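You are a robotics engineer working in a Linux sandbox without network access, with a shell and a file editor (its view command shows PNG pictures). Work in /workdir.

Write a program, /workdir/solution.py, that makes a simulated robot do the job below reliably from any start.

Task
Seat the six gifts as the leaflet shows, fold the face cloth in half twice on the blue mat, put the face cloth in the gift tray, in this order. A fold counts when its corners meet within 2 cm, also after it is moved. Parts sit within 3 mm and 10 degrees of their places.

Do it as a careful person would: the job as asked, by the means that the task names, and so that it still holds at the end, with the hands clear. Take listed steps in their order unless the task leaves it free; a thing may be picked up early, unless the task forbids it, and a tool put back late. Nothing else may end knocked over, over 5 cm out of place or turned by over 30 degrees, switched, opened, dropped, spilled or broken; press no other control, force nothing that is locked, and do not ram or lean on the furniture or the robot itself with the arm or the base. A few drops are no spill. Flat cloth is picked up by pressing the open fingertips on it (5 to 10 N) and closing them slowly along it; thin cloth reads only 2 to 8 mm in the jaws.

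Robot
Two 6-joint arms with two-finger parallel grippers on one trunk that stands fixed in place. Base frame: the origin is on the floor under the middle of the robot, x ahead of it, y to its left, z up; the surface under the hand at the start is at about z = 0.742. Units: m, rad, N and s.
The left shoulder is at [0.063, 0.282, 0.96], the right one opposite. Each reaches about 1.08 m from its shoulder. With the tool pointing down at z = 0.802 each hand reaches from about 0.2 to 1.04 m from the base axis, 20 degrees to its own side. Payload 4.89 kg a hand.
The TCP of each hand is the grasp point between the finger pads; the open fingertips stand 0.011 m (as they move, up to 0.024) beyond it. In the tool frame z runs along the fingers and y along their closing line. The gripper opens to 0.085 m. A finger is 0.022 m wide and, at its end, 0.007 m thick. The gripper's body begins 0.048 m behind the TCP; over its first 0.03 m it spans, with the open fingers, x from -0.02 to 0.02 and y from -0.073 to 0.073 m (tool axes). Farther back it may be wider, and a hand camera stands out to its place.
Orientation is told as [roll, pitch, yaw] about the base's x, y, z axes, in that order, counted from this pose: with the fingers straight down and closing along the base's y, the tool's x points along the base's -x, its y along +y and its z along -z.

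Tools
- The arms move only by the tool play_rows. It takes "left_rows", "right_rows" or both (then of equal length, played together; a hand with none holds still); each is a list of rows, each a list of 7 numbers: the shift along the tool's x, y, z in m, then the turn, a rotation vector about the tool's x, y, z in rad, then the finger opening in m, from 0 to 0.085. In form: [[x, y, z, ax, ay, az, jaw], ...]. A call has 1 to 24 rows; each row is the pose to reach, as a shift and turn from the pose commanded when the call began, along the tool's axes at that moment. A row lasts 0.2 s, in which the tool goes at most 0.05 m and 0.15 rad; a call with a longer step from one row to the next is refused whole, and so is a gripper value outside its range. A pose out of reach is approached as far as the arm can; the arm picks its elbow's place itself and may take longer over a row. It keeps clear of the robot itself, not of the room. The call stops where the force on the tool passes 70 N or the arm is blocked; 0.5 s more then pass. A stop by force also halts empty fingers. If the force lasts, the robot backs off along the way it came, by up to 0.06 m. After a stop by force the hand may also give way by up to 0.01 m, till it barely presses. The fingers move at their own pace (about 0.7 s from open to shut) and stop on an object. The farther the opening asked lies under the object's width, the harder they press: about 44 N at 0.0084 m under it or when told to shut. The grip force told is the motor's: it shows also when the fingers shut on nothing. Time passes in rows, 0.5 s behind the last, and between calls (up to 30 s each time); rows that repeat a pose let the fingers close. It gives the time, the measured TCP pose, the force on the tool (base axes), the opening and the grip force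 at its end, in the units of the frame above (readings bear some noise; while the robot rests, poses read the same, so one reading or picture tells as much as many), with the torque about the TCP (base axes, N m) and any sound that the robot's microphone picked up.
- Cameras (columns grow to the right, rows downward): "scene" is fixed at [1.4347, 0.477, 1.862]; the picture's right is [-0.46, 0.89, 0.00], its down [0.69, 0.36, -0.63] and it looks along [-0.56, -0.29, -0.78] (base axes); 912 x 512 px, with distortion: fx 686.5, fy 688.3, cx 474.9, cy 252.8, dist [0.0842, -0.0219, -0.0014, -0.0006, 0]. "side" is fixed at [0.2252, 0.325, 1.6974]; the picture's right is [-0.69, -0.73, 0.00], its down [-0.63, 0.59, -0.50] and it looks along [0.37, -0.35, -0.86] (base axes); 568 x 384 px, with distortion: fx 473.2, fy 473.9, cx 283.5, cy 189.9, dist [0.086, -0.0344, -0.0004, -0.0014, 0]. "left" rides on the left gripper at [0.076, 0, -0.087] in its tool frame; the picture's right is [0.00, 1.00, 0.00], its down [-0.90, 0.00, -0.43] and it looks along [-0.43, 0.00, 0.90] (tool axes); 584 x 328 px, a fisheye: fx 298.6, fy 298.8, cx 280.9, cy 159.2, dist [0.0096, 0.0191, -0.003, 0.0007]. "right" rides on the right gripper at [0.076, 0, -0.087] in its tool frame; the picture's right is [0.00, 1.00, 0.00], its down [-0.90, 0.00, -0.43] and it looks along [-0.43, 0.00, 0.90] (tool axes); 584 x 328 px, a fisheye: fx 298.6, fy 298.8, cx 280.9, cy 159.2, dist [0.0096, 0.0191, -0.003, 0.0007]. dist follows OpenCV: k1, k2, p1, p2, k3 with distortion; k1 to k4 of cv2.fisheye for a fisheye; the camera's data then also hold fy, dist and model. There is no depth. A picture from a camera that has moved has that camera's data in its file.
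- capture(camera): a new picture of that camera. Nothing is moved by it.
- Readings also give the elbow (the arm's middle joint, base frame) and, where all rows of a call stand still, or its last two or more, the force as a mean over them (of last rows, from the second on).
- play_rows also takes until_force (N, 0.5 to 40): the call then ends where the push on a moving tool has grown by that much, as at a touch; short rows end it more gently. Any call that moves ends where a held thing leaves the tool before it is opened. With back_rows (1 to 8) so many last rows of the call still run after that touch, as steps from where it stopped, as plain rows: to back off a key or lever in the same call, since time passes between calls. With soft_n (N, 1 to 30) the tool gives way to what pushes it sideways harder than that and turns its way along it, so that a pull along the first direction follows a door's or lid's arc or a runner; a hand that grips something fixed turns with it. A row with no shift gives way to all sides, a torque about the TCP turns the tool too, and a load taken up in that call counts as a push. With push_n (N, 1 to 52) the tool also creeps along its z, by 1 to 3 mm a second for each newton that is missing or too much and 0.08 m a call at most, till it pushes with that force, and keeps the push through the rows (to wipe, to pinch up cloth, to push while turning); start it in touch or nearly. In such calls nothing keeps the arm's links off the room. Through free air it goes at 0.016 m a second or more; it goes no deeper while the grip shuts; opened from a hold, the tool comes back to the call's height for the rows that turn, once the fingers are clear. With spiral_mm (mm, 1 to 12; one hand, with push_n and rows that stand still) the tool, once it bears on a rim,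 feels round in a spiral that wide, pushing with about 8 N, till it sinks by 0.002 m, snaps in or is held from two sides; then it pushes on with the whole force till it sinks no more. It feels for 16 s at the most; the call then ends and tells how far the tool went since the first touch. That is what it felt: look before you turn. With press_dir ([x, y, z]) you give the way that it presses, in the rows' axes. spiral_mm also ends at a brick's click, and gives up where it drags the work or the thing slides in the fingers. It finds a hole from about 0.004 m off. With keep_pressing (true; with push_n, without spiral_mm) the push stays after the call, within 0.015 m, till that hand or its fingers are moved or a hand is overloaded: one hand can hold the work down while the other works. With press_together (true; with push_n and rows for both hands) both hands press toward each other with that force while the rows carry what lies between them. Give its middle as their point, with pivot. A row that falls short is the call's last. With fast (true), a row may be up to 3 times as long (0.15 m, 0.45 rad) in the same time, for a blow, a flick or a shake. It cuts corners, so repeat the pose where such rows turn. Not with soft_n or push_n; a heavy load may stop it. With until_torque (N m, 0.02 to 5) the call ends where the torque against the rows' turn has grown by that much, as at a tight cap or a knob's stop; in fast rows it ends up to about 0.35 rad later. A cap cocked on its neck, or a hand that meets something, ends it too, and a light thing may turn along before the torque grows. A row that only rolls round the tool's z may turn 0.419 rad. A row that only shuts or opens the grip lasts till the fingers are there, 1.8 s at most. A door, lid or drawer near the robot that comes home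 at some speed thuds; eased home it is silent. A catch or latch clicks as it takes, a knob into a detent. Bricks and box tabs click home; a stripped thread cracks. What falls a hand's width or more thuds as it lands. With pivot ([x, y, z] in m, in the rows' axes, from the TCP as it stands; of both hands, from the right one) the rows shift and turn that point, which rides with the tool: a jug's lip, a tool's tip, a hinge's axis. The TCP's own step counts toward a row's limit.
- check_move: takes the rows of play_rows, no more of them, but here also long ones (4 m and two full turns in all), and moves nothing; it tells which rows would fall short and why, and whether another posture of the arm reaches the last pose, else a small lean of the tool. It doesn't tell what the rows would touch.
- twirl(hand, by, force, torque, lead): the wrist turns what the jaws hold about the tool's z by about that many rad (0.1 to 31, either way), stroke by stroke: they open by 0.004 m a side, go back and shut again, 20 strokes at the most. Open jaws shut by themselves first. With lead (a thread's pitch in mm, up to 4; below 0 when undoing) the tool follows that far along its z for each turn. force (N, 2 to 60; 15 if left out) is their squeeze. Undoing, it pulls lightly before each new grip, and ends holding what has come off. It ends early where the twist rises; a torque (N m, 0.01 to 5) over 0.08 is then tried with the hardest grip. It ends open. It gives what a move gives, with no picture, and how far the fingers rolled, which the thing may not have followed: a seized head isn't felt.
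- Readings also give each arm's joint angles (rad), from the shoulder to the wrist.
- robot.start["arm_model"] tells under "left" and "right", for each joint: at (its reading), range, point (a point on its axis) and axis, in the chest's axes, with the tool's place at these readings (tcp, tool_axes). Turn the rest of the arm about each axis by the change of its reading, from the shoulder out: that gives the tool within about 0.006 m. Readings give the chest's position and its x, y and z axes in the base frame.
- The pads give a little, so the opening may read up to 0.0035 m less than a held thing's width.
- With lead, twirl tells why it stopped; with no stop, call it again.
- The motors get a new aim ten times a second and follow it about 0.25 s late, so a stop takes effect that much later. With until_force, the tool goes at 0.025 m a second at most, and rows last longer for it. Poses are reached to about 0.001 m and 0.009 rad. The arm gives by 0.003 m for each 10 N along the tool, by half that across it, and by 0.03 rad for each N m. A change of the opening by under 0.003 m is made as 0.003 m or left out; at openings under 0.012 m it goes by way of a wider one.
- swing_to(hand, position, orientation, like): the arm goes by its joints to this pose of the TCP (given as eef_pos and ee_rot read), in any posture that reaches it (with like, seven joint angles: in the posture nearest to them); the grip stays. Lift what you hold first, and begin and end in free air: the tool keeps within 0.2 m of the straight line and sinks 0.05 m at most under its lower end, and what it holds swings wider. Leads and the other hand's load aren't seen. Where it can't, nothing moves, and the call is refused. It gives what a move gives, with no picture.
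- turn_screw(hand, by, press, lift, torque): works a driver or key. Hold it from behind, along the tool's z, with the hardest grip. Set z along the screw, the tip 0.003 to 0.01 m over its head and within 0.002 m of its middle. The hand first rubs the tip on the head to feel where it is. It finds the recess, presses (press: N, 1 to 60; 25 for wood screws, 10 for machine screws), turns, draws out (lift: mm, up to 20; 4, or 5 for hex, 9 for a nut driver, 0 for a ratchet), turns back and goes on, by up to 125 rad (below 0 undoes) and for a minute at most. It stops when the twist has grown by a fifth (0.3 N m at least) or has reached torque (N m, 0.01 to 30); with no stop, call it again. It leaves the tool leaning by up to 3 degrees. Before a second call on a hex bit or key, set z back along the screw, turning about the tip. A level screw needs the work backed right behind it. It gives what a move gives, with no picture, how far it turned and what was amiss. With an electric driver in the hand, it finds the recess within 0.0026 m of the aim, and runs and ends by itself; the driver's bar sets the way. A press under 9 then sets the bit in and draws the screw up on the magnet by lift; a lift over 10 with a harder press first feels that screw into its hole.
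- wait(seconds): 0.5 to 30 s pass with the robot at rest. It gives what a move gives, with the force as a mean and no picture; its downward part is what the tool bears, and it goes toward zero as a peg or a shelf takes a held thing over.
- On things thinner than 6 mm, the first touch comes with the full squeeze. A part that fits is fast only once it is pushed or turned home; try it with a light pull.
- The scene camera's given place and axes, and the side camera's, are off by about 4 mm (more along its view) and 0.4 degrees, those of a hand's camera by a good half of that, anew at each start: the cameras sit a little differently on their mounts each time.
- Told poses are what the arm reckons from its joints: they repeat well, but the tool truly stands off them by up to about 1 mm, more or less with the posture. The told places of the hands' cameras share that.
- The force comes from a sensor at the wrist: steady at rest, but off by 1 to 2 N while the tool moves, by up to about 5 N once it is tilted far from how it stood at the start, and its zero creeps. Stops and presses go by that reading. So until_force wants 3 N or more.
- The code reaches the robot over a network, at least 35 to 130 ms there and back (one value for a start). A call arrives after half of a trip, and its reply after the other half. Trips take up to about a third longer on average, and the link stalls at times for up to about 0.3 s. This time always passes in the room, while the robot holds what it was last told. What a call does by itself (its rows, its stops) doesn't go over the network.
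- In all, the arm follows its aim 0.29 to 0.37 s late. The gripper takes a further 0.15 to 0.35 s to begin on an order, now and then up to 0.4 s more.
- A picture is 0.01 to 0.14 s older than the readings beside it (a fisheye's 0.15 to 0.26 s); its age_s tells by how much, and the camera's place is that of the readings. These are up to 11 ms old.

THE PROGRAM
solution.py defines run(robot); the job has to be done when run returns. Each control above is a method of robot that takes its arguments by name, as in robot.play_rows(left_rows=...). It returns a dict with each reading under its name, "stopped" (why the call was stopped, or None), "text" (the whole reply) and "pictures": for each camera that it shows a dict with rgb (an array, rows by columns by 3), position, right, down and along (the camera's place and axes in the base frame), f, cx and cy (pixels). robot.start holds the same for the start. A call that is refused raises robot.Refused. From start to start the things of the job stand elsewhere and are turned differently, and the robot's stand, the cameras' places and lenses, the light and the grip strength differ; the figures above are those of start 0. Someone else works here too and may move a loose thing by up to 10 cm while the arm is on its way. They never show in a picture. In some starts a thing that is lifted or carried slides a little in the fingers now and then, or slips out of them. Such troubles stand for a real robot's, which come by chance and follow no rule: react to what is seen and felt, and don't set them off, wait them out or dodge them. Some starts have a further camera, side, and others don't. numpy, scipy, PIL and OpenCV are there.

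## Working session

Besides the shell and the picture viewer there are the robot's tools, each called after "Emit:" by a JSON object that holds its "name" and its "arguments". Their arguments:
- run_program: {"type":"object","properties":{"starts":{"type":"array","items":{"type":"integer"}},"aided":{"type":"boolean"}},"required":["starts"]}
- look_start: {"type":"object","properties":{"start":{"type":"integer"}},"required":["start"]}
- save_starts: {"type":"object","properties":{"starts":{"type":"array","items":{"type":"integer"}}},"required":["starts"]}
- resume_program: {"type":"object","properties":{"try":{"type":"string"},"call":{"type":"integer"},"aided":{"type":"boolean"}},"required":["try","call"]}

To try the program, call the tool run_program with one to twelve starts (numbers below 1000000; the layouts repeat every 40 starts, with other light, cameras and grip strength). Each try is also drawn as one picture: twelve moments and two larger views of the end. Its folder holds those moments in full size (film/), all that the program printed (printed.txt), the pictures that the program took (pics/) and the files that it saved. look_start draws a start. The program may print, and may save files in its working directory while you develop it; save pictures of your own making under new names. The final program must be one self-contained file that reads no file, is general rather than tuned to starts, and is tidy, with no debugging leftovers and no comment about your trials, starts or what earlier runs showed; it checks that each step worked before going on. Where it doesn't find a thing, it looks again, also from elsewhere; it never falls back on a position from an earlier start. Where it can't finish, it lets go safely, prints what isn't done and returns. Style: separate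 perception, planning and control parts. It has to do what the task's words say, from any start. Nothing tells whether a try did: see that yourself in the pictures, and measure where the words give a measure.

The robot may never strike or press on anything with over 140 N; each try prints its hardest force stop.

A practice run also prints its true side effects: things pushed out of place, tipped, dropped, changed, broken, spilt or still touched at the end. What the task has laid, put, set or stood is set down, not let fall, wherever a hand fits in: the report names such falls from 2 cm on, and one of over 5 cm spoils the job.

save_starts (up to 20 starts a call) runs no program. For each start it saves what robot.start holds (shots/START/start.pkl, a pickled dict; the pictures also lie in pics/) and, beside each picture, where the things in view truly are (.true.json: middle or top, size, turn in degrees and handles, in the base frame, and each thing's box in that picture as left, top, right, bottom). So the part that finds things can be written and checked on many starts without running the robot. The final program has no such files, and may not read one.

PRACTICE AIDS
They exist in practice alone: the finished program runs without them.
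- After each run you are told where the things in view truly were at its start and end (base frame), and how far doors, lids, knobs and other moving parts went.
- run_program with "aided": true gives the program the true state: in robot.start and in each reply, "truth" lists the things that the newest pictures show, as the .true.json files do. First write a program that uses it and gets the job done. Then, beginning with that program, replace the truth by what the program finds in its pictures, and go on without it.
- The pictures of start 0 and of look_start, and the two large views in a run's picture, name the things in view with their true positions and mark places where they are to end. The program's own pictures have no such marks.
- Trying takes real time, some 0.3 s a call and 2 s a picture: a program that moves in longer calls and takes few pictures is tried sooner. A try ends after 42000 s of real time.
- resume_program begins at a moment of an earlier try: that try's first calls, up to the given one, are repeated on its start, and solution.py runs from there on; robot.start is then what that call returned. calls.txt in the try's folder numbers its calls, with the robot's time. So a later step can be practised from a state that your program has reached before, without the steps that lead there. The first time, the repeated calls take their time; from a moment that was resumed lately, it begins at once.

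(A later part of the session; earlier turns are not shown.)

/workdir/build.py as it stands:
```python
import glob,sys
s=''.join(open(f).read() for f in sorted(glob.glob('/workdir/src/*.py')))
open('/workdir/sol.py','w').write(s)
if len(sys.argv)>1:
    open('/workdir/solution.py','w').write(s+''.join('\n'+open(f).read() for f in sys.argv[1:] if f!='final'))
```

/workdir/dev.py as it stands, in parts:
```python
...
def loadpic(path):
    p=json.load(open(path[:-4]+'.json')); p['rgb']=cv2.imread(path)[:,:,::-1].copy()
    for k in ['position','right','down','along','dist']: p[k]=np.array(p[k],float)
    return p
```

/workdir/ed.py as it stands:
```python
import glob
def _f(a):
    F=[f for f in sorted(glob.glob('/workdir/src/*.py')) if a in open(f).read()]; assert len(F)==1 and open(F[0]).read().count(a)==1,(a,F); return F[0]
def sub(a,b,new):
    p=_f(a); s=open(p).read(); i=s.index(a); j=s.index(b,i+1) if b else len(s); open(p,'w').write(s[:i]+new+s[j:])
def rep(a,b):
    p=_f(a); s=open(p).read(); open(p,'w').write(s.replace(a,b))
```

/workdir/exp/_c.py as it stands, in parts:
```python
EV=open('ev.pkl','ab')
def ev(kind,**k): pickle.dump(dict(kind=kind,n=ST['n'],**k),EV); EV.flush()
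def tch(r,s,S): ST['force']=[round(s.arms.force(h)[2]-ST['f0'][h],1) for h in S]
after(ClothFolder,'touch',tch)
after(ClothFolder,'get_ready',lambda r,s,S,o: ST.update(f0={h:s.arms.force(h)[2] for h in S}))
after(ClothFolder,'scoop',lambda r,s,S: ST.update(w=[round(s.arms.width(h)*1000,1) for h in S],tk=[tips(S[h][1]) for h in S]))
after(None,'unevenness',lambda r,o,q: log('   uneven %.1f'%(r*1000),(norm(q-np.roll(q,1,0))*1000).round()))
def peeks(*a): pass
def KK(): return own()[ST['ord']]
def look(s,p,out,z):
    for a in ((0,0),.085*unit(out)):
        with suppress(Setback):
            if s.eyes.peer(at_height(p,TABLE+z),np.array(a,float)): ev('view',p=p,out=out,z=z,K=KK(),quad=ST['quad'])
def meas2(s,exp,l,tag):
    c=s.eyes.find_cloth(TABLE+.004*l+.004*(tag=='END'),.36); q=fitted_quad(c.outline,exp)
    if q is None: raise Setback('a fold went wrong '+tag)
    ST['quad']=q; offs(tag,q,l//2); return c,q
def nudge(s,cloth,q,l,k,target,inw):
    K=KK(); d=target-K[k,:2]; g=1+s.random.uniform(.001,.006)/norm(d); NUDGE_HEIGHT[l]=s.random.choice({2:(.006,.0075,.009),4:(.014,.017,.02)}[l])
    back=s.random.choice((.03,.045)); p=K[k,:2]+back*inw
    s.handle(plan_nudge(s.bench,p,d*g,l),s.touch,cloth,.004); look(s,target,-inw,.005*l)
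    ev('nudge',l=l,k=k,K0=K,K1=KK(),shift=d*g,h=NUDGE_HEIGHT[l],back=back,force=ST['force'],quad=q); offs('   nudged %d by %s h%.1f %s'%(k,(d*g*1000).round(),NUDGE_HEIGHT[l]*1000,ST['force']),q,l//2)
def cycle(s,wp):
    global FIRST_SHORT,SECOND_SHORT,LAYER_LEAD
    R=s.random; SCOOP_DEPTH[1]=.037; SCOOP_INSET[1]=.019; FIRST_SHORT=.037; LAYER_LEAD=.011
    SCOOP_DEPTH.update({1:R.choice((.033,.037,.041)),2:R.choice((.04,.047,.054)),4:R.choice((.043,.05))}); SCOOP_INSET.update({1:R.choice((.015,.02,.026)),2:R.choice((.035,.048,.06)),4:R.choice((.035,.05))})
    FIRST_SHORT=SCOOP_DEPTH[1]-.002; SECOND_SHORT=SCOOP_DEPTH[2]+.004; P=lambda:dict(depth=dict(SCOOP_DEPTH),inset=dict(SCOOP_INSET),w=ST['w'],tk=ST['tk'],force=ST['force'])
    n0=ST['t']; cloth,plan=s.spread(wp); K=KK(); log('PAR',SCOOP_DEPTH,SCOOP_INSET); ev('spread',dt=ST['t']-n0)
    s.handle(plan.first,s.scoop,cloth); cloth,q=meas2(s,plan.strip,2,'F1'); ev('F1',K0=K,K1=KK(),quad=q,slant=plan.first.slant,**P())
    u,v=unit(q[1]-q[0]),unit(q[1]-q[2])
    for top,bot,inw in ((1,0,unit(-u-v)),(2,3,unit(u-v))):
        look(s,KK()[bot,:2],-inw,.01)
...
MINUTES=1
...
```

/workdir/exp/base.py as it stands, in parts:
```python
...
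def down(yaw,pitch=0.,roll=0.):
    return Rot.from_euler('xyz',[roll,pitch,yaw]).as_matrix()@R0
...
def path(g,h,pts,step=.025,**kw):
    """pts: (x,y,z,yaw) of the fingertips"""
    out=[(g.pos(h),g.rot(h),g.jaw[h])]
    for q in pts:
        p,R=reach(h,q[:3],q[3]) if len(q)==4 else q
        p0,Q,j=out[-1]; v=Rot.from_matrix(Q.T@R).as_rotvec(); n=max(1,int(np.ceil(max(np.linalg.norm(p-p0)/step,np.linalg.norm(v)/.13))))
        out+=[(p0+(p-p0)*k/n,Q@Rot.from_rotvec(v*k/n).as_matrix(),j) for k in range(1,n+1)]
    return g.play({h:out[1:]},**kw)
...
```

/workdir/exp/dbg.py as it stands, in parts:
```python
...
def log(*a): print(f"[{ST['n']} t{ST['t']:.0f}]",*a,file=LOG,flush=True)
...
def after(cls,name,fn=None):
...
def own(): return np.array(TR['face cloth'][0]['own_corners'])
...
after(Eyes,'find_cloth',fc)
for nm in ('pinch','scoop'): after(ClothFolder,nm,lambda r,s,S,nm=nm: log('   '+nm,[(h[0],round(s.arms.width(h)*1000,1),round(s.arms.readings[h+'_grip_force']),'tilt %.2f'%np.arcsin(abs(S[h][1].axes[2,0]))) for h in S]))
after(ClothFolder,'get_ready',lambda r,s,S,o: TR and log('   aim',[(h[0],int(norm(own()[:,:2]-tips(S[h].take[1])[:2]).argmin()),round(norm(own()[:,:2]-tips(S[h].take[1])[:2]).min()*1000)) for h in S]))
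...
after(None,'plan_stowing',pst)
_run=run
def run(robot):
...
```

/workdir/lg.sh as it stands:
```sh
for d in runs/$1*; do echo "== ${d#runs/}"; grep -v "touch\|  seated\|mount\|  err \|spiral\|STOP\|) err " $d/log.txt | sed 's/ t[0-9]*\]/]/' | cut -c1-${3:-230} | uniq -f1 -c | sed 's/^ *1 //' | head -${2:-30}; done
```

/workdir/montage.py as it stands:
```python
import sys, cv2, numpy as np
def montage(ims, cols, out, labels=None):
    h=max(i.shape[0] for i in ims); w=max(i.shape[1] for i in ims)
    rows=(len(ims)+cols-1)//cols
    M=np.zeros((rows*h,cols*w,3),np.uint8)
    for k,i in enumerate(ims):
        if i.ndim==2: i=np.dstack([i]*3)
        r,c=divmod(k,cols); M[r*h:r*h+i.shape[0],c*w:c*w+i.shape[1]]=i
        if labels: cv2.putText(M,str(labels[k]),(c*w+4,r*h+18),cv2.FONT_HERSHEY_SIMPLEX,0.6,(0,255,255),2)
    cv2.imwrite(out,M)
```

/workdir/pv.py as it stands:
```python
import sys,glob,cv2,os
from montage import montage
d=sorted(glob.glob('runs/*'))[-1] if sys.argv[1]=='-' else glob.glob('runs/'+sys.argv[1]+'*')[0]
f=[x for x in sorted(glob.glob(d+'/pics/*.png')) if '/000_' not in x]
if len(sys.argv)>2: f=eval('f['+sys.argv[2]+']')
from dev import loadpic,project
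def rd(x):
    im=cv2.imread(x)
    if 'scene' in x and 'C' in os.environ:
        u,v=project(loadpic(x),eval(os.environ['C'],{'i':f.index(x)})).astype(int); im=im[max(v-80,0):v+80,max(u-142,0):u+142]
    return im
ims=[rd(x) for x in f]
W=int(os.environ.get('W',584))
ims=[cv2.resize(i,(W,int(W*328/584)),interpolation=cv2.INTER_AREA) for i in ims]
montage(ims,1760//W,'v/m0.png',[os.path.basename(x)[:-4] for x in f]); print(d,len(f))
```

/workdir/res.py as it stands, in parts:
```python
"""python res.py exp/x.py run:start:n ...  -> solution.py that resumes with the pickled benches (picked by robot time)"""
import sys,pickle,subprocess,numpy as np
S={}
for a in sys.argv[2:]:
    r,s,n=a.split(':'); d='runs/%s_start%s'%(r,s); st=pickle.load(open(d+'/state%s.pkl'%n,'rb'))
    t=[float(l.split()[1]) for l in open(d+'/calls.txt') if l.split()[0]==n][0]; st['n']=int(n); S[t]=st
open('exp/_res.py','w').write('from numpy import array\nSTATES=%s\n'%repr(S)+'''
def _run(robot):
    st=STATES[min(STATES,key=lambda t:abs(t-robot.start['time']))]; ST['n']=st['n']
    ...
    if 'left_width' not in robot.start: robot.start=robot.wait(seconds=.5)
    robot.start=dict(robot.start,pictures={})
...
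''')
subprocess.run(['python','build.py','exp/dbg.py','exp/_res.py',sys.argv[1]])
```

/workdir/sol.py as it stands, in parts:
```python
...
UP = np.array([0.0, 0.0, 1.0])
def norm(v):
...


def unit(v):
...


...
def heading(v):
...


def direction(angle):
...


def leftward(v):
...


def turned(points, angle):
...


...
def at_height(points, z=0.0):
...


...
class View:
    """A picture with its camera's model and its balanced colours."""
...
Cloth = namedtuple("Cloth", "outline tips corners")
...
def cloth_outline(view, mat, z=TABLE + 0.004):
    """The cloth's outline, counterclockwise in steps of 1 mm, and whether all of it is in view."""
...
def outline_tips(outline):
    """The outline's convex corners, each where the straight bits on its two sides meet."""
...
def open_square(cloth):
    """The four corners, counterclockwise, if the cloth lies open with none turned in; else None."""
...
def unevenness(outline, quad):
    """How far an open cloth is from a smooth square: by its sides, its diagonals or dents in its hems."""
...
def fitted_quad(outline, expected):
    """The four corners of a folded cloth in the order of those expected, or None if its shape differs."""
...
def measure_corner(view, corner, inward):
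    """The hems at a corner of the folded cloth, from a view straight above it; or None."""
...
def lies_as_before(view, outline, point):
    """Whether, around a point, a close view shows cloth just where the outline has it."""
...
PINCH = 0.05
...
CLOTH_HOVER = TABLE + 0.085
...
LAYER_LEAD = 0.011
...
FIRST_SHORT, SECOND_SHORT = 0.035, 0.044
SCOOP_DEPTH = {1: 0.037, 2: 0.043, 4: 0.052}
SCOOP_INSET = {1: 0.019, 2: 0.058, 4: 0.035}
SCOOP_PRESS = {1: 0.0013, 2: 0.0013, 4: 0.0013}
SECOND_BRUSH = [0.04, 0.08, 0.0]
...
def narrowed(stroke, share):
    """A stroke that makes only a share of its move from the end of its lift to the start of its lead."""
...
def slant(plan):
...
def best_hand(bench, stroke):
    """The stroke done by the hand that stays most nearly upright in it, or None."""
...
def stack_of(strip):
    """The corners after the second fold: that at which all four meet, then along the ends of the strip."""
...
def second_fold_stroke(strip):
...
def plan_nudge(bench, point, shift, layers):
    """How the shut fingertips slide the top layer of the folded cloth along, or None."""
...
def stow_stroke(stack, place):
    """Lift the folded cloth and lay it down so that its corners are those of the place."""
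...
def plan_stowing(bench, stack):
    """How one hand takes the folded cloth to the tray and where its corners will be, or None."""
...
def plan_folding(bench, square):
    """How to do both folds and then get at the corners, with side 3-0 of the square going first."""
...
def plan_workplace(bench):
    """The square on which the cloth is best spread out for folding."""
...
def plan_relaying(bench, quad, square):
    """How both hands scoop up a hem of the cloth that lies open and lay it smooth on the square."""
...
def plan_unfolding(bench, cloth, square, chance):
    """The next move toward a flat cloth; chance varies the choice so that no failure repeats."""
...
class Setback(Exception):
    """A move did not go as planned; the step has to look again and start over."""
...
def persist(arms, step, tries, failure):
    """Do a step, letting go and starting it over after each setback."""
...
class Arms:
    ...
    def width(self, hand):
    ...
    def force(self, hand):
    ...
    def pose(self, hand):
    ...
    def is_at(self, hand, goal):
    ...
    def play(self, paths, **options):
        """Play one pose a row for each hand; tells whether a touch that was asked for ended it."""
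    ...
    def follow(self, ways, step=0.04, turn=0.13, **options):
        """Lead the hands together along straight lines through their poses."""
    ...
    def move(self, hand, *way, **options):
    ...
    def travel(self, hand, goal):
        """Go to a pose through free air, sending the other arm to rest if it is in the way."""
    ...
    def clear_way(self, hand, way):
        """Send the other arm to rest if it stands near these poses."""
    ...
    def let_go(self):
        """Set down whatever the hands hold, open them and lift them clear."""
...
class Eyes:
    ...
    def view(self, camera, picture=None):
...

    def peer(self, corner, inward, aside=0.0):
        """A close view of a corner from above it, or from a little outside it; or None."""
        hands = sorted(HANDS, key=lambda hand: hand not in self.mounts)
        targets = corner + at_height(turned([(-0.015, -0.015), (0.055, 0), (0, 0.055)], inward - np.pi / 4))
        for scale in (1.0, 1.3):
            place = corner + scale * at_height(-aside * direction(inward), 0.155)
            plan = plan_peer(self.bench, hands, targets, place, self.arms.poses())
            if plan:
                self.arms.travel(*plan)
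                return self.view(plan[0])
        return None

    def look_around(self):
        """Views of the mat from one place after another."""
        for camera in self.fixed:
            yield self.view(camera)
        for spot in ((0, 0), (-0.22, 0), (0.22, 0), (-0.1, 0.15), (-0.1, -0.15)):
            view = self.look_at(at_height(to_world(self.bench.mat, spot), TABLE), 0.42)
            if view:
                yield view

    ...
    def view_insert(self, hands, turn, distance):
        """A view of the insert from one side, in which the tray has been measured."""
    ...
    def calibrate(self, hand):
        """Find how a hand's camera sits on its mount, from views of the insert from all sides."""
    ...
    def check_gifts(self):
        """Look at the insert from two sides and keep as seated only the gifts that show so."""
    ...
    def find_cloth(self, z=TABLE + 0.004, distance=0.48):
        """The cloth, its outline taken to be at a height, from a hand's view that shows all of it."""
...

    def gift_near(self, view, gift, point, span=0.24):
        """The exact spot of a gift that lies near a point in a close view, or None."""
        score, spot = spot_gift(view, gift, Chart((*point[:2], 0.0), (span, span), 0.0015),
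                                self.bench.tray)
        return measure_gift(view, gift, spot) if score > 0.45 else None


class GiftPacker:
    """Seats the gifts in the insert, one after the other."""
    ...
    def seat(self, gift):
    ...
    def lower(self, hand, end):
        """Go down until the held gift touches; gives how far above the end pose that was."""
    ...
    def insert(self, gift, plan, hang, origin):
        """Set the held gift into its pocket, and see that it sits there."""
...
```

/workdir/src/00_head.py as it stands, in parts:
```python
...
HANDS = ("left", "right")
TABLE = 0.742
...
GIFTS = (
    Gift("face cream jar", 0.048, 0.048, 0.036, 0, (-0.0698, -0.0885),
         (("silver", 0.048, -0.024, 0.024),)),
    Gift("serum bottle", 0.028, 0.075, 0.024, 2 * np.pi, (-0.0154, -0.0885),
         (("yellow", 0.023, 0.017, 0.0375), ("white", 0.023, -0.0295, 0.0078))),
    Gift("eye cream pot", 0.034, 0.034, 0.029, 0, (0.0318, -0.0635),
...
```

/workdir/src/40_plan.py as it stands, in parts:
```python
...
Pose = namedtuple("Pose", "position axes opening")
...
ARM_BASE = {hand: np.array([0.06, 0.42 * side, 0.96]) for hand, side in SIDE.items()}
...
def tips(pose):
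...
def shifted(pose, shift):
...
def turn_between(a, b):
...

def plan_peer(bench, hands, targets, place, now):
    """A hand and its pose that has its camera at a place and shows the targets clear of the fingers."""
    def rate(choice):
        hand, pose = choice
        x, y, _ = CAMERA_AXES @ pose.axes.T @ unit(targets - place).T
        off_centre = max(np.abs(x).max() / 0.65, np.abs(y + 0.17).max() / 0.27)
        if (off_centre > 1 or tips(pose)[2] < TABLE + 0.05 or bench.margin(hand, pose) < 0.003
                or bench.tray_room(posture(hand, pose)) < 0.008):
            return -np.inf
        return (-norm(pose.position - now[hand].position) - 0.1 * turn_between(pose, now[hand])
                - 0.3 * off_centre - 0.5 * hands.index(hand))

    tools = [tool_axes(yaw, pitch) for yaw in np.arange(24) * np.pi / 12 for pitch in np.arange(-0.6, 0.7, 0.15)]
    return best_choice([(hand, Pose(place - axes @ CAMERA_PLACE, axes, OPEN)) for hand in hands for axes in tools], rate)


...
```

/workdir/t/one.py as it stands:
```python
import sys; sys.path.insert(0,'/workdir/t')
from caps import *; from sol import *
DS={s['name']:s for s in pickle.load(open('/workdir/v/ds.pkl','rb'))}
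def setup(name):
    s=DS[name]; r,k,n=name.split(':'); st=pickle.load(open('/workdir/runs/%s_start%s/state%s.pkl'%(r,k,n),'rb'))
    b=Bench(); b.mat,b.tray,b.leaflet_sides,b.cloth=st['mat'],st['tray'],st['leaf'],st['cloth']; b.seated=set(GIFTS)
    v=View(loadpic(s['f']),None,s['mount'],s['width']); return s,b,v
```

```bash
cd /workdir && cat > t/sqerr.py <<'EOF'
import sys,time; sys.path.insert(0,'/workdir/t')
from one import *
R=[]
for n,s in DS.items():
    if s['open']<.9 or n[:3]<'031': continue
    v=View(loadpic(s['f']),None,s['mount'],s['width']); ol=cloth_outline(v,s['mat'])[0]; q=open_square(Cloth(ol,outline_tips(ol),[])); K=s['K'][:,:2]
    if q is None: print(n,'none',s['open']); continue
    K=K[norm(q[:,None]-K).argmin(1)]; e=[((q-K)*unit(q-np.roll(q,k,0))).sum(1) for k in (1,-1)]; R.append(e)
    print(n,s['open'],'cal' if s['mount'] is not None else '---',(np.ravel(np.transpose(e))*1000).round().astype(int),'uneven %.0f'%(unevenness(ol,q)*1000),'sides',(norm(K-np.roll(K,1,0))*1000).round().astype(int),'diag',(norm(K[:2]-K[2:])*1000).round().astype(int))
print(np.median(R),np.std(R))
EOF
python t/sqerr.py
```

```text
031:104:171 1.0 cal [0 1 0 1 1 1 0 1] uneven 5 sides [253 257 247 256] diag [361 356]
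031:80:184 0.99 cal [ 1  4 -3  1  2  2  8  2] uneven 7 sides [249 255 253 242] diag [357 350]
033:23:134 0.95 cal [ 0  8 -2 -2 10  3  5  7] uneven 20 sides [252 257 250 245] diag [371 338]
033:23:149 0.96 cal [ 2 -1  4  1  5  8 -3  5] uneven 16 sides [243 243 255 257] diag [352 354]
034:23:134 0.95 cal [ 1  7 -2 -2  8  2  5  7] uneven 20 sides [252 257 250 245] diag [371 338]
034:23:150 0.96 cal [ 2 -1  6  0  0  4 -3  5] uneven 22 sides [255 246 232 253] diag [345 351]
034:23:165 0.98 cal [ 0  6 -2 -4  8  2  6  8] uneven 5 sides [241 257 258 255] diag [357 358]
035:122:386 0.92 cal [ 0 -1  1  0  2  1 -1  3] uneven 26 sides [249 256 252 228] diag [324 371]
035:123:217 1.0 cal [ 1  3  0 -1  2  1  1  2] uneven 6 sides [248 252 256 258] diag [362 355]
035:123:401 0.98 cal [-1  0  0 -1  3  6  3  3] uneven 6 sides [255 260 253 242] diag [361 353]
035:123:662 1.0 cal [ 2  2  1  0  2 -1  2  1] uneven 8 sides [251 249 257 258] diag [363 355]
035:126:140 0.99 cal [ 0  5  0 -1  3 -2  3  4] uneven 7 sides [252 255 254 247] diag [350 363]
035:126:323 1.0 cal [ 1  4  3  0  4 -1  1  0] uneven 7 sides [257 248 248 255] diag [360 354]
035:129:214 0.95 cal [4 1 3 2 0 1 1 0] uneven 16 sides [254 241 236 255] diag [346 351]
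035:129:229 0.99 cal [ 5  2 -2  1 -1  2  0  1] uneven 7 sides [252 251 249 253] diag [349 362]
035:129:456 0.99 cal [ 5  4  2  1 -1  0  1 -2] uneven 8 sides [253 244 258 259] diag [364 352]
035:129:472 1.0 cal [2 0 3 2 0 0 0 0] uneven 5 sides [256 255 257 255] diag [366 358]
035:129:597 0.98 cal [-1  1  1 -1  0  0  5  1] uneven 10 sides [243 253 258 248] diag [358 350]
035:129:613 1.0 cal [ 3 -1  2  1 -1  1  1 -1] uneven 7 sides [255 253 253 256] diag [353 366]
035:134:143 1.0 cal [ 3  2  1  0  1 -1  0 -2] uneven 5 sides [252 249 255 257] diag [357 359]
0.0010294693848405768 0.00257788371483813
```

```bash
cd /workdir && cat > src/65_control_cloth.py <<'EOF'
class ClothHands:
    """Does strokes on the cloth."""

    def __init__(self, arms, eyes):
        self.arms, self.eyes = arms, eyes

    def handle(self, plan, cloth, pace=0.03):
        if plan is None:
            raise Setback("no hand reaches the face cloth")
        self.get_ready(plan, cloth)
        take = plan.poses("take")
        for grip in (self.pinch, self.grope, self.scoop, self.touch):
            poses = {hand: take[hand] for hand, stroke in plan.strokes.items() if stroke.grip == grip.__name__}
            if poses:
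                grip(poses)
        if all(stroke.lift for stroke in plan.strokes.values()):
            self.lead(plan.poses("lift"), pace)
            plan = self.pull_taut(plan) if len(take) == 2 else plan
        self.lead(plan.poses("lead"), pace)
        leave = plan.poses("leave")
        self.arms.follow({hand: poses[:1] for hand, poses in leave.items()}, step=0.003, turn=0.05)
        self.arms.follow({hand: poses[1:] for hand, poses in leave.items()}, step=0.01)
        for hand in leave:
            self.arms.rise(hand, CLOTH_HOVER)

    def get_ready(self, plan, cloth):
        """Bring the hands to the start of their strokes, and see that the cloth still lies as it did."""
        ways = plan.poses("take", "lift", "lead", "leave")
        goals = {hand: way[0] for hand, way in ways.items()}
        for hand in goals if len(goals) == 1 else ():
            self.arms.clear_way(hand, ways[hand])
        for hand in (*goals, *goals):
            if not self.arms.is_at(hand, goals[hand]):
                self.arms.travel(hand, goals[hand])
        if not all(self.arms.is_at(*goal) for goal in goals.items()):
            raise Setback("the arms are in each other's way")
        hand = next(iter(goals))
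        if not lies_as_before(self.eyes.view(hand), cloth.outline, goals[hand].position):
            raise Setback("the face cloth has moved")

    def pinch(self, take):
        """Press the open fingertips on the cloth and close them along it."""
        self.arms.follow({hand: [shifted(poses[1], UP * 0.02)] for hand, poses in take.items()}, step=0.02)
        self.arms.follow({hand: poses[1:2] for hand, poses in take.items()}, step=0.004, until_force=6)
        paths = {}
        for hand, poses in take.items():
            now, slide = self.arms.pose(hand), at_height(tips(poses[2]) - tips(poses[1]))
            paths[hand] = [Pose(now.position + t * slide, now.axes, PINCH * (1 - t))
                           for t in np.clip(np.arange(-3, 8) / 6, 0, 1)]
        self.arms.play(paths, push_n=7)
        self.expect_cloth(take)

    def touch(self, take):
        self.arms.follow({hand: [shifted(poses[1], UP * 0.012)] for hand, poses in take.items()}, step=0.02)
        self.arms.follow({hand: poses[1:2] for hand, poses in take.items()}, step=0.003)

    def scoop(self, take):
        """Set the open fingertips down across a hem and close them along the cloth."""
        self.touch(take)
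        self.close(take)

    def grope(self, take):
        """Scoop where it is not known how thick the cloth lies."""
        raised = {}
        for hand, poses in take.items():
            self.arms.move(hand, shifted(poses[1], UP * 0.025), step=0.02)
            touched = self.arms.move(hand, poses[1], step=0.004, until_force=10)
            rise = touched * (self.arms.pose(hand).position - poses[1].position) * UP
            raised[hand] = [shifted(pose, rise) for pose in poses]
        self.close(raised)

    def close(self, take):
        self.arms.play({hand: poses[2:] + poses[-1:] * 3 for hand, poses in take.items()})
        self.expect_cloth(take)

    def expect_cloth(self, hands):
        if min(self.arms.width(hand) for hand in hands) < 0.002:
            raise Setback("the fingers did not get the face cloth")

    def lead(self, ways, pace):
        """Lead the cloth along; if it slips from one of two hands, the other still brings it down."""
        try:
            self.arms.follow(ways, step=pace)
        except Slip:
            hand = next(filter(self.arms.holds, ways), None)
            if hand is None:
                raise
            passed = norm(np.array([pose.position for pose in ways[hand]]) - self.arms.pose(hand).position).argmin()
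            self.arms.follow({hand: way[passed:] for hand, way in ways.items()}, step=pace)

    def pull_taut(self, plan):
        """Part the hands until the hem between them is straight; gives the plan for that width."""
        def apart(poses):
            return norm(np.subtract(*map(tips, poses)))

        ends = {hand: poses[:1] for hand, poses in plan.poses("lead").items()}
        limits = apart(self.arms.poses().values()), apart(sum(ends.values(), []))
        with suppress(Slip):
            if all(map(self.arms.holds, HANDS)):
                self.arms.follow(ends, step=0.0015, until_force=3.5)
        share = np.interp(apart(self.arms.poses().values()) - 0.008, limits, (0, 1))
        return plan._replace(strokes={hand: narrowed(stroke, share) for hand, stroke in plan.strokes.items()})


class ClothFolder:
    """Spreads the face cloth, folds it twice and lays it in the tray."""

    def __init__(self, arms, eyes, bench):
        self.arms, self.eyes, self.bench = arms, eyes, bench
        self.hands = ClothHands(arms, eyes)
        self.random = np.random.default_rng(0)

    def pack(self):
        workplace = plan_workplace(self.bench)
        for hand in set(HANDS) - set(self.eyes.mounts):
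            persist(self.arms, lambda: self.eyes.calibrate(hand), 3, "the tray could not be measured")
        persist(self.arms, lambda: self.fold_and_stow(workplace), 1, "the face cloth is not in the tray")

    def fold_and_stow(self, workplace):
        self.stow(*self.fold_again(*self.fold_once(*self.spread(workplace))))

    def spread(self, workplace):
        """Lay the cloth out until it is flat where it can be folded; gives it and the plan for that."""
        relaid = 0
        for count in range(20):
            try:
                cloth = self.eyes.find_cloth()
                quad = open_square(cloth)
                if quad is not None and unevenness(cloth.outline, quad) < 0.009 + 0.003 * relaid:
                    plan = min((plan_folding(self.bench, np.roll(quad, k, 0)) for k in range(4)), key=slant)
                    if plan:
                        return cloth, plan
                plan = None if quad is None else plan_relaying(self.bench, quad, workplace)
                relaid += bool(plan)
                plan = plan or plan_unfolding(self.bench, cloth, workplace, lambda: self.random.normal(0, 0.02 * count))
                self.hands.handle(plan, cloth)
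                self.bench.cloth = workplace
            except Setback:
                self.arms.let_go()
        raise Setback("it could not be spread out")

    def fold_once(self, cloth, plan):
        """Gives the cloth, the strip that it has become, and both corners at the end that stays down."""
        bottom = self.eyes.hems_at(plan.strip, 1, 1).outer
        self.hands.handle(plan.handling, cloth)
        cloth, strip = self.eyes.find_folded(plan.strip, 2)
        moving, staying = (self.eyes.hems_at(strip, k, 2) for k in (0, 1))
        if max(norm(moving.top - plan.strip[0]), norm(staying.top - bottom)) > 0.02:
            raise Setback("the corners of the first fold do not meet")
        ends = np.array([[moving.outer, moving.top], [bottom, staying.top]])
        strip[:2] = ends.mean(1) - LAYER_LEAD / 2 * unit(strip[1] - strip[0])
        return cloth, strip, ends[1]

    def fold_again(self, cloth, strip, lower):
        self.hands.handle(best_hand(self.bench, second_fold_stroke(strip)), cloth)
        cloth, stack = self.eyes.find_folded(stack_of(strip), 4)
        hems = self.eyes.hems_at(stack, 0, 4)
        for _ in range(2):
            miss = (2 * lower[0] + lower[1]) / 3 - hems.top
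            plan = 0.007 < norm(miss) < 0.03 and plan_nudge(
                self.bench, hems.top + 0.038 * unit(stack[2] - stack[0]), 1.3 * miss, 4)
            if not plan:
                break
            self.hands.handle(plan, cloth, 0.004)
            hems = self.eyes.hems_at(stack, 0, 4)
        return cloth, stack, hems

    def stow(self, cloth, stack, hems):
        self.eyes.view_insert(HANDS, 0.0, 0.25)
        plan = plan_stowing(self.bench, stack + hems.outer - stack[0])
        self.hands.handle(plan and plan.handling, cloth, 0.012)
        self.bench.cloth = plan.place
        cloth, stack = self.eyes.find_folded(plan.place, 5)
        return cloth, stack, self.eyes.hems_at(stack, 0, 5)


EOF
python - <<'EOF'
from ed import *
rep('''    def gift_near(self''','''    def find_folded(self, expected, layers):
        """The folded cloth and its corners, in the order of those expected."""
        cloth = self.find_cloth(TABLE + 0.004 * layers, 0.36)
        quad = fitted_quad(cloth.outline, expected)
        if quad is None:
            raise Setback("a fold went wrong")
        return cloth, quad

    def hems_at(self, quad, k, layers):
        """The hems at one corner of the cloth, measured from straight above."""
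        corner = at_height(quad[k], TABLE + 0.005 * layers)
        inward = heading(unit(quad[k - 1] - quad[k]) + unit(quad[k - 3] - quad[k]))
        targets = corner + at_height(turned([(-0.015, -0.015), (0.055, 0), (0, 0.055)], inward - np.pi / 4))
        home = unit(min((base - corner for base in ARM_BASE.values()), key=norm)[:2])
        for height, aside in ((0.155, 0.0), (0.2, 0.0), (0.18, 0.04), (0.2, 0.09)):
            plan = plan_peer(self.bench, targets, corner + at_height(aside * home, height), self.arms.poses())
            if plan:
                self.arms.travel(*plan)
                hems = measure_corner(self.view(plan[0]), corner, inward)
                if hems:
                    return hems
        raise Setback("a corner of the face cloth could not be measured")

    def gift_near(self''')
sub('    def peer(self','    def look_around','')
rep('def plan_peer(bench, hands, targets, place, now):','def plan_peer(bench, targets, place, now):')
rep('''        return (-norm(pose.position - now[hand].position) - 0.1 * turn_between(pose, now[hand])
                - 0.3 * off_centre - 0.5 * hands.index(hand))''','''        return -norm(pose.position - now[hand].position) - 0.1 * turn_between(pose, now[hand]) - 0.3 * off_centre''')
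rep('for hand in hands for axes in tools], rate)','for hand in HANDS for axes in tools], rate)')
s=open('exp/dbg.py').read()
i=s.index("for nm in ('pinch','scoop')"); j=s.index("_run=run")
s=s[:i]+'''EV=open('ev.pkl','ab')
def ev(kind,**k): pickle.dump(dict(kind=kind,n=ST['n'],t=ST['t'],**k),EV); EV.flush()
mm=lambda a:(np.array(a)*1000).round().astype(int)
def gr(nm):
    def f(r,s,S):
        ST.update(w=[round(s.arms.width(h)*1000,1) for h in S],tk=[tips(S[h][1]) for h in S]); log('   '+nm,[(h[0],round(s.arms.width(h)*1000,1),round(s.arms.readings[h+'_grip_force']),'tilt %.2f'%np.arcsin(abs(S[h][1].axes[2,0]))) for h in S])
    after(ClothHands,nm,f)
for nm in ('pinch','scoop','grope'): gr(nm)
def rdy(r,s,P,o):
    ST.update(f0={h:s.arms.force(h)[2] for h in HANDS},plan=P,K0='face cloth' in TR and own())
    if 'face cloth' in TR: log('   aim',[(h[0],int(norm(own()[:,:2]-k.take[1].point[:2]).argmin()),round(norm(own()[:,:2]-k.take[1].point[:2]).min()*1000)) for h,k in P.strokes.items()])
after(ClothHands,'get_ready',rdy); after(ClothHands,'handle')
after(ClothHands,'touch',lambda r,s,S: ST.update(force=[round(float(s.arms.force(h)[2]-ST['f0'][h]),1) for h in S]))
after(ClothHands,'pull_taut',lambda r,s,p: log('   taut',mm(norm(np.subtract(*map(tips,s.arms.poses().values())))),[round(norm(s.arms.force(h)[:2]),1) for h in HANDS],mm([s.arms.width(h) for h in HANDS]),[int(direction(k.lead[0].heading)@(k.lead[1].point-k.lead[0].point)[:2]>0) for k in p.strokes.values()]))
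after(None,'unevenness',lambda r,o,q: log('   uneven %.1f'%(r*1000),mm(norm(q-np.roll(q,1,0)))))
def spr(r,s,w):
    if TR:
        K=own()[:,:2]; st=r[1].strip; bm,bs=(int(norm(K-p).argmin()) for p in st[:2]); ST['ord']=[bs,(2*bs-bm)%4,(2*bm-bs)%4,bm]
    log('ORDER',ST.get('ord'),'slant',r[1].slant); ev('spread')
after(ClothFolder,'spread',spr)
def KK(): return own()[ST['ord']] if TR and 'ord' in ST else None
def hem(r,s,q,k,l):
    K=KK(); ev('hems',hems=tuple(r),quad=q.copy(),k=k,l=l,K=K)
    if K is None: return log('   hems',l,k,mm(r.top-r.outer))
    u,v=(unit(q[1]-q[0]),q[1]-q[2]) if l<3 else (unit(q[0]-q[3]+q[1]-q[2]),q[0]-q[1]); v=leftward(u)*np.sign(leftward(u)@v); B=np.array([u,v]).T; P=K[:,:2]
    if l==2: log('   F1 corner',k,'lead',mm((P[2-k]-P[3-3*k])@B),'top err',mm((r.top-P[2-k])@B))
    if l>3 and k==0: log('   F2' if l==4 else '   END','u',mm((P-P[0])@u),'v',mm((P-P[0])@v),'z',mm(K[:,2]-TABLE),'top err',mm((r.top-P[3])@B),'outer err',mm(r.outer@B-(P@B).max(0)),'SPREAD %.1f'%(norm(P[:,None]-P).max()*1000))
after(Eyes,'hems_at',hem)
after(Eyes,'find_folded',lambda r,s,e,l: TR and ev({2:'F1',4:'F2',5:'END'}[l],K0=ST['K0'][ST['ord']],K1=KK(),quad=r[1].copy(),exp=e,slant=ST['plan'].slant,depth=dict(SCOOP_DEPTH),inset=dict(SCOOP_INSET),press=dict(SCOOP_PRESS),var=ST.get('var'),w=ST['w'],tk=ST['tk'],force=ST['force'],tray=s.bench.tray))
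for nm in ('fold_once','fold_again','stow'): after(ClothFolder,nm)
'''+s[j:]
open('exp/dbg.py','w').write(s)
EOF
cat > exp/c1.py <<'EOF'
def cycle(s,wp):
    global SECOND_SHORT
    R=s.random; SCOOP_DEPTH[2]=R.choice((.04,.046)); SECOND_SHORT=SCOOP_DEPTH[2]+.003; SCOOP_PRESS[2]=R.choice((.0013,.0035)); b=int(R.integers(2)); SECOND_BRUSH[:]=[(.04,.08,0),(.035,.055,.008)][b]; ST['var']='brush%d'%b
    cloth,stack,hems=s.fold_again(*s.fold_once(*s.spread(wp)))
    for i in range(4):
        SCOOP_DEPTH[4]=R.choice((.05,.058,.066)); SCOOP_INSET[4]=R.choice((.028,.04)); SCOOP_PRESS[4]=R.choice((.0013,.005)); ST['var']='carry%d'%i
        for k in (1,3): s.eyes.hems_at(stack,k,4)
        P=KK()[:,:2]
        if i==3 or norm(P[:,None]-P).max()>.022: break
        q=stack+hems.outer-stack[0]; plan=None
        for turn in R.permutation([.8,-.8,1.5,-1.5]).tolist()+[.3,-.3,0]:
            place=wp.mean(0)+turned(q-q.mean(0),turn); plan=best_hand(s.bench,stow_stroke(q,place))
            if slant(plan)<.2 or turn==0: break
        if not plan: break
        s.hands.handle(plan,cloth,.012); s.bench.cloth=place; cloth,stack=s.eyes.find_folded(place,5); hems=s.eyes.hems_at(stack,0,4)
    ST['var']='tray'; cloth,stack,hems=s.stow(cloth,stack,hems)
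    for k in (1,3): s.eyes.hems_at(stack,k,5)
def pack(s):
    s.random=np.random.default_rng(int(abs(s.bench.mat[0])*1e6)); wp=plan_workplace(s.bench)
    for h in HANDS:
        with suppress(Setback):
            if h not in s.eyes.mounts: s.eyes.calibrate(h)
    while time.time()-T0<MINUTES*60:
        try: cycle(s,wp)
        except Setback as e: log('CYCLE FAILED',e); s.arms.let_go()
_sa=GiftPacker.seat_all
def sa(s):
    for g in GIFTS:
        with suppress(Unfinished): persist(s.arms,lambda:s.seat(g),3,'')
    with suppress(Setback): s.eyes.check_gifts()
    s.bench.seated=set(GIFTS)
GiftPacker.seat_all=sa
ClothFolder.pack=pack; T0=time.time(); MINUTES=50
EOF
python build.py exp/dbg.py exp/c1.py && python -c "
import os; os.chdir('/tmp'); import sys; sys.path.insert(0,'/workdir'); import solution" && cat exp/r5.py && python res.py exp/r5.py 010:23:130
```

```text
def trial(f,arms,eyes,bench,st):
    f.pack()
```

Emit:
{"name": "resume_program", "arguments": {"try": "010_start23", "call": 130, "aided": true}}

```text
start 23: the program crashed; ended at 388 s after 78 calls; force stops 0; side effects: none; picture: runs/036_start23/film.png
truly, at the start (base frame, m): gift tray middle [0.363, -0.057, 0.759], turned 178.0 degrees; face cream jar middle [0.619, -0.235, 0.76], turned 145.0 degrees; serum bottle middle [0.65, 0.059, 0.754], turned 150.0 degrees; eye cream pot middle [0.517, -0.075, 0.756], turned -99.0 degrees; lip balm pot middle [0.558, 0.084, 0.756], turned 130.0 degrees; guest soap middle [0.544, -0.159, 0.754], turned 21.0 degrees; guest soap middle [0.458, 0.138, 0.754], turned 76.0 degrees; face cloth middle [0.831, -0.016, 0.768], its own corners [[0.903, 0.014, 0.745], [0.793, -0.038, 0.747], [0.721, -0.065, 0.745], [0.887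, -0.053, 0.774]], 25% lying open; blue mat top [0.615, -0.066, 0.742], turned -179.0 degrees; gift tray top [0.361, -0.11, 0.746], turned 178.0 degrees; gift leaflet middle [0.497, -0.417, 0.873], turned -179.0 degrees; boxed perfume middle [0.778, -0.653, 0.925], turned 98.0 degrees
truly, at the end (base frame, m): gift tray middle [0.363, -0.057, 0.759], turned 178.0 degrees; face cream jar middle [0.436, 0.027, 0.784], turned 158.0 degrees; serum bottle middle [0.382, 0.031, 0.778], turned 178.0 degrees; eye cream pot middle [0.335, 0.007, 0.78], turned -100.0 degrees; lip balm pot middle [0.336, 0.059, 0.78], turned 131.0 degrees; guest soap middle [0.288, 0.009, 0.778], turned -2.0 degrees; guest soap middle [0.29, 0.059, 0.778], turned -2.0 degrees; face cloth middle [0.634, 0.021, 0.745], its own corners [[0.771, 0.127, 0.745], [0.746, -0.129, 0.748], [0.5, -0.075, 0.745], [0.525, 0.169, 0.75]], 95% lying open; blue mat top [0.615, -0.066, 0.742], turned -179.0 degrees; gift tray top [0.361, -0.11, 0.746], turned 178.0 degrees; gift leaflet middle [0.497, -0.417, 0.873], turned -179.0 degrees
truly, parts that move: mailer right inner wall turns from 90 (shut) to 0 (open) degrees: 0 at the start, 0 to 0 on the way, 0 at the end; mailer right wall top turns from 90 (shut) to 0 (open) degrees: 0 at the start, 0 to 0 on the way, 0 at the end
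Traceback (most recent call last):
  File "solution.py", line 2155, in run
    try: _run(Spy(robot))
         ~~~~^^^^^^^^^^^^
  File "solution.py", line 2167, in _run
    trial(ClothFolder(arms,eyes,bench),arms,eyes,bench,st)
    ~~~~~^^^^^^^^^^^^^^^^^^^^^^^^^^^^^^^^^^^^^^^^^^^^^^^^^
  File "solution.py", line 2170, in trial
    f.pack()
    ~~~~~~^^
  File "solution.py", line 2000, in pack
    persist(self.arms, lambda: self.fold_and_stow(workplace), 1, "the face cloth is not in the tray")
    ~~~~~~~^^^^^^^^^^^^^^^^^^^^^^^^^^^^^^^^^^^^^^^^^^^^^^^^^^^^^^^^^^^^^^^^^^^^^^^^^^^^^^^^^^^^^^^^^^
  File "solution.py", line 1408, in persist
    raise Unfinished(f"{failure} ({last})")
<run_path>.Unfinished: the face cloth is not in the tray (a fold went wrong)
```

```bash
cd /workdir && sh lg.sh 036 40; W=440 python pv.py 036 '-12:'
```

```text
== 036_start23
[143] cloth area 1.01 true 0.95 sides [257 252 245 250] diag [338 371] cand 1:7/0.8 2:8/0.8 0:7/0.8 3:5/0.6
[143]    uneven 19.0 [258 262 255 252]
[146]    aim [('r', 1, 18), ('l', 0, 25)]
[147]    taut 199 [np.float64(0.6), np.float64(0.4)] [0 0] [1, 1]
[155] cloth area 0.99 true 0.95 sides [257 252 245 250] diag [338 371] cand 1:1/0.9 2:1/0.9 0:2/0.9 3:2/0.7
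[155]    uneven 20.4 [256 260 255 250]
[158]    aim [('l', 3, 16), ('r', 2, 23)]
[159]    taut 200 [np.float64(0.5), np.float64(0.7)] [0 0] [1, 1]
[167] cloth area 0.99 true 0.95 sides [257 252 245 250] diag [338 371] cand 1:1/0.9 2:0/0.9 0:3/0.9 3:2/0.6
[167]    uneven 20.9 [255 258 255 252]
[170]    aim [('r', 1, 20), ('l', 0, 22)]
[171]    taut 201 [np.float64(1.2), np.float64(0.5)] [0 0] [1, 1]
[179] cloth area 0.99 true 0.95 sides [257 252 245 250] diag [338 371] cand 1:2/0.9 2:1/0.9 0:3/0.9 3:2/0.7
[179]    uneven 20.1 [257 260 256 251]
[182]    aim [('r', 1, 18), ('l', 0, 20)]
[183]    taut 201 [np.float64(0.8), np.float64(0.3)] [0 0] [1, 1]
[191] cloth area 0.99 true 0.95 sides [257 252 245 250] diag [338 371] cand 1:2/0.9 2:0/0.9 0:2/0.9 3:2/0.7
[191]    uneven 19.4 [255 259 254 250]
[191] ORDER [0, 3, 2, 1] slant 0.15
[196]    aim [('r', 2, 22), ('l', 3, 17)]
[206] cloth area 1.00 true 0.95 sides [257 252 245 250] diag [338 371] cand 1:7/0.8 2:7/0.8 0:8/0.7 3:8/0.6
[206] find_folded !! a fold went wrong
[208] real 154
runs/036_start23 12
```

View /workdir/v/m0.png

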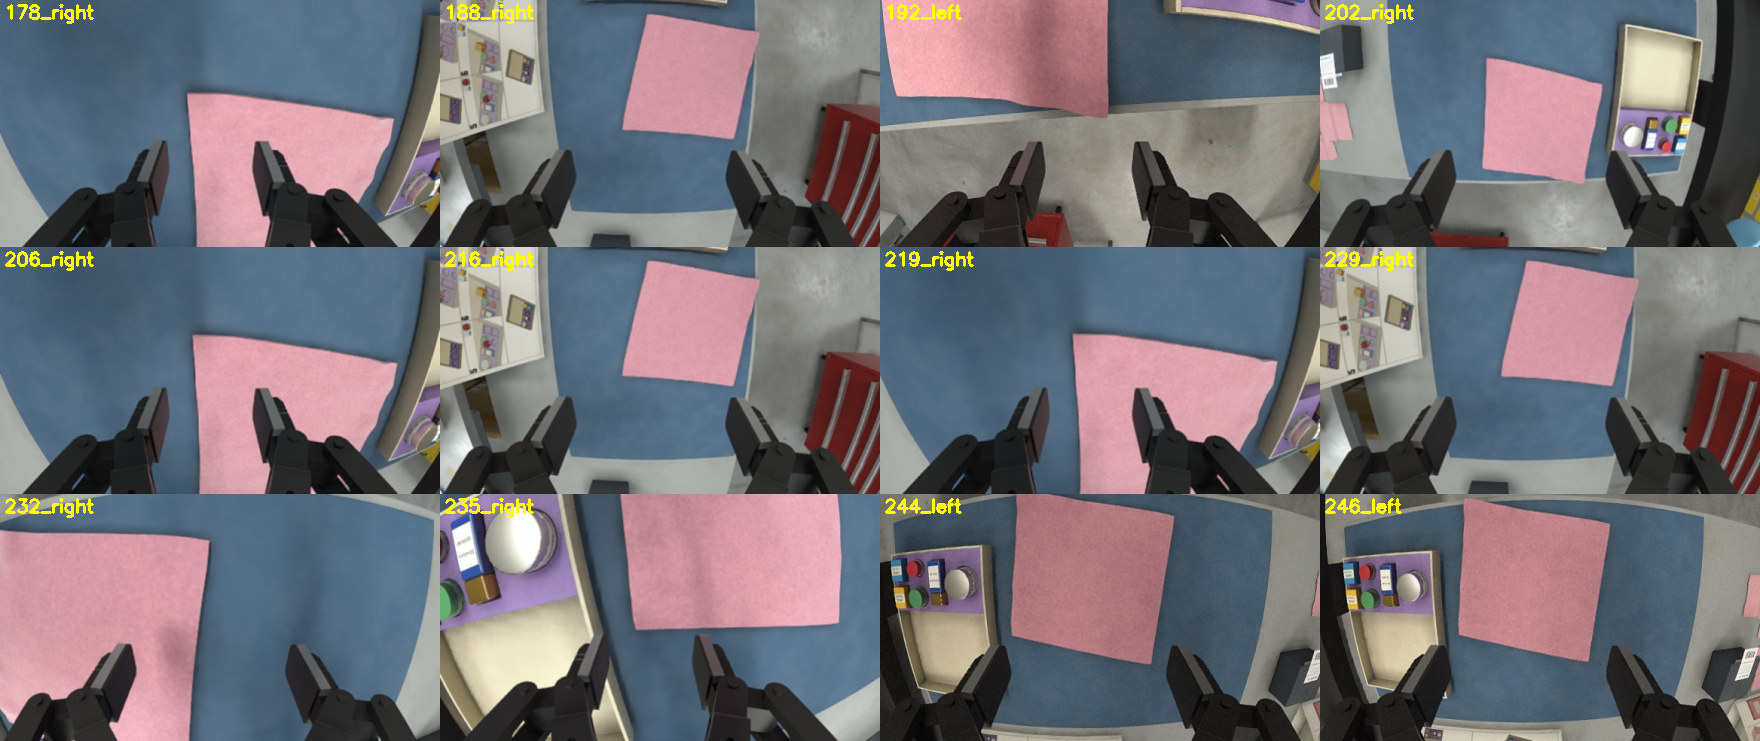

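```bash
cd /workdir && python - <<'EOF'
from ed import *
sub('        for grip in (self.pinch, self.grope','        if all(stroke.lift','''        grips = {"pinch": self.pinch, "grope": self.grope, "scoop": self.scoop, "touch": self.touch}
        for kind, grip in grips.items():
            poses = {hand: take[hand] for hand, stroke in plan.strokes.items() if stroke.grip == kind}
            if poses:
                grip(poses)
''')
EOF
sed -i 's/\[round(norm(s.arms.force(h)\[:2\]),1)/[round(float(norm(s.arms.force(h)[:2])),1)/' exp/dbg.py; python res.py exp/r5.py 010:23:130
```

```text
(no output)
```

Emit:
{"name": "resume_program", "arguments": {"try": "010_start23", "call": 130, "aided": true}}

```text
start 23: the program crashed; ended at 314 s after 51 calls; force stops 0; side effects: none; picture: runs/037_start23/film.png
truly, at the start (base frame, m): gift tray middle [0.363, -0.057, 0.759], turned 178.0 degrees; face cream jar middle [0.619, -0.235, 0.76], turned 145.0 degrees; serum bottle middle [0.65, 0.059, 0.754], turned 150.0 degrees; eye cream pot middle [0.517, -0.075, 0.756], turned -99.0 degrees; lip balm pot middle [0.558, 0.084, 0.756], turned 130.0 degrees; guest soap middle [0.544, -0.159, 0.754], turned 21.0 degrees; guest soap middle [0.458, 0.138, 0.754], turned 76.0 degrees; face cloth middle [0.831, -0.016, 0.768], its own corners [[0.903, 0.014, 0.745], [0.793, -0.038, 0.747], [0.721, -0.065, 0.745], [0.887, -0.053, 0.774]], 25% lying open; blue mat top [0.615, -0.066, 0.742], turned -179.0 degrees; gift tray top [0.361, -0.11, 0.746], turned 178.0 degrees; gift leaflet middle [0.497, -0.417, 0.873], turned -179.0 degrees; boxed perfume middle [0.778, -0.653, 0.925], turned 98.0 degrees
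truly, at the end (base frame, m): gift tray middle [0.363, -0.057, 0.759], turned 178.0 degrees; face cream jar middle [0.436, 0.027, 0.784], turned 158.0 degrees; serum bottle middle [0.382, 0.031, 0.778], turned 178.0 degrees; eye cream pot middle [0.335, 0.007, 0.78], turned -100.0 degrees; lip balm pot middle [0.336, 0.059, 0.78], turned 131.0 degrees; guest soap middle [0.288, 0.009, 0.778], turned -2.0 degrees; guest soap middle [0.29, 0.059, 0.778], turned -2.0 degrees; face cloth middle [0.732, -0.074, 0.749], its own corners [[0.782, 0.061, 0.745], [0.784, 0.051, 0.762], [0.796, -0.204, 0.755], [0.798, -0.195, 0.748]], 51% lying open; blue mat top [0.615, -0.066, 0.742], turned -179.0 degrees; gift tray top [0.361, -0.11, 0.746], turned 178.0 degrees; gift leaflet middle [0.497, -0.417, 0.873], turned -179.0 degrees; address label middle [1.137, -0.135, 0.815], turned -179.0 degrees; label feeder middle [1.137, -0.178, 0.777], turned -179.0 degrees
truly, parts that move: mailer right inner wall turns from 90 (shut) to 0 (open) degrees: 0 at the start, 0 to 0 on the way, 0 at the end; mailer right wall top turns from 90 (shut) to 0 (open) degrees: 0 at the start, 0 to 0 on the way, 0 at the end
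Traceback (most recent call last):
  File "solution.py", line 2156, in run
    try: _run(Spy(robot))
         ~~~~^^^^^^^^^^^^
  File "solution.py", line 2168, in _run
    trial(ClothFolder(arms,eyes,bench),arms,eyes,bench,st)
    ~~~~~^^^^^^^^^^^^^^^^^^^^^^^^^^^^^^^^^^^^^^^^^^^^^^^^^
  File "solution.py", line 2171, in trial
    f.pack()
    ~~~~~~^^
  File "solution.py", line 2001, in pack
    persist(self.arms, lambda: self.fold_and_stow(workplace), 1, "the face cloth is not in the tray")
    ~~~~~~~^^^^^^^^^^^^^^^^^^^^^^^^^^^^^^^^^^^^^^^^^^^^^^^^^^^^^^^^^^^^^^^^^^^^^^^^^^^^^^^^^^^^^^^^^^
  File "solution.py", line 1408, in persist
    raise Unfinished(f"{failure} ({last})")
<run_path>.Unfinished: the face cloth is not in the tray (the corners of the first fold do not meet)
```

```bash
cd /workdir && sh lg.sh 037 40
```

```text
== 037_start23
[142] cloth area 1.02 true 0.95 sides [257 252 245 250] diag [338 371] cand 1:7/0.8 2:8/0.8 0:6/0.8 3:6/0.6
[142]    uneven 17.3 [260 264 253 250]
[145]    aim [('r', 1, 16), ('l', 0, 24)]
[148]    scoop [('r', 4.8, 21, 'tilt 0.00'), ('l', 4.8, 21, 'tilt 0.15')]
[150]    taut 230 [1.6, 1.4] [4 4] [1, 1]
[158] cloth area 1.04 true 0.99 sides [247 255 252 256] diag [351 364] cand 2:1/0.9 3:1/0.9 1:3/0.9 0:2/0.9
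[158]    uneven 5.6 [254 256 250 260]
[158] ORDER [3, 2, 1, 0] slant 0.0
[163]    aim [('r', 2, 19), ('l', 1, 22)]
[166]    scoop [('r', 4.8, 17, 'tilt 0.00'), ('l', 4.5, 24, 'tilt 0.00')]
[174] cloth area 0.53 true 0.51 sides [ 20 255  12 257] diag [266 247] cand 2:0/0.8 2:123/0.8 1:4/0.7 0:116/0.7
[176]    F1 corner 0 lead [10  2] top err [0 1]
[178]    F1 corner 1 lead [ 9 -2] top err [  0 -37]
[178] fold_once !! the corners of the first fold do not meet
[181] real 190
```

```bash
cd /workdir && W=584 python pv.py 037 '-3:'
```

```text
runs/037_start23 3
```

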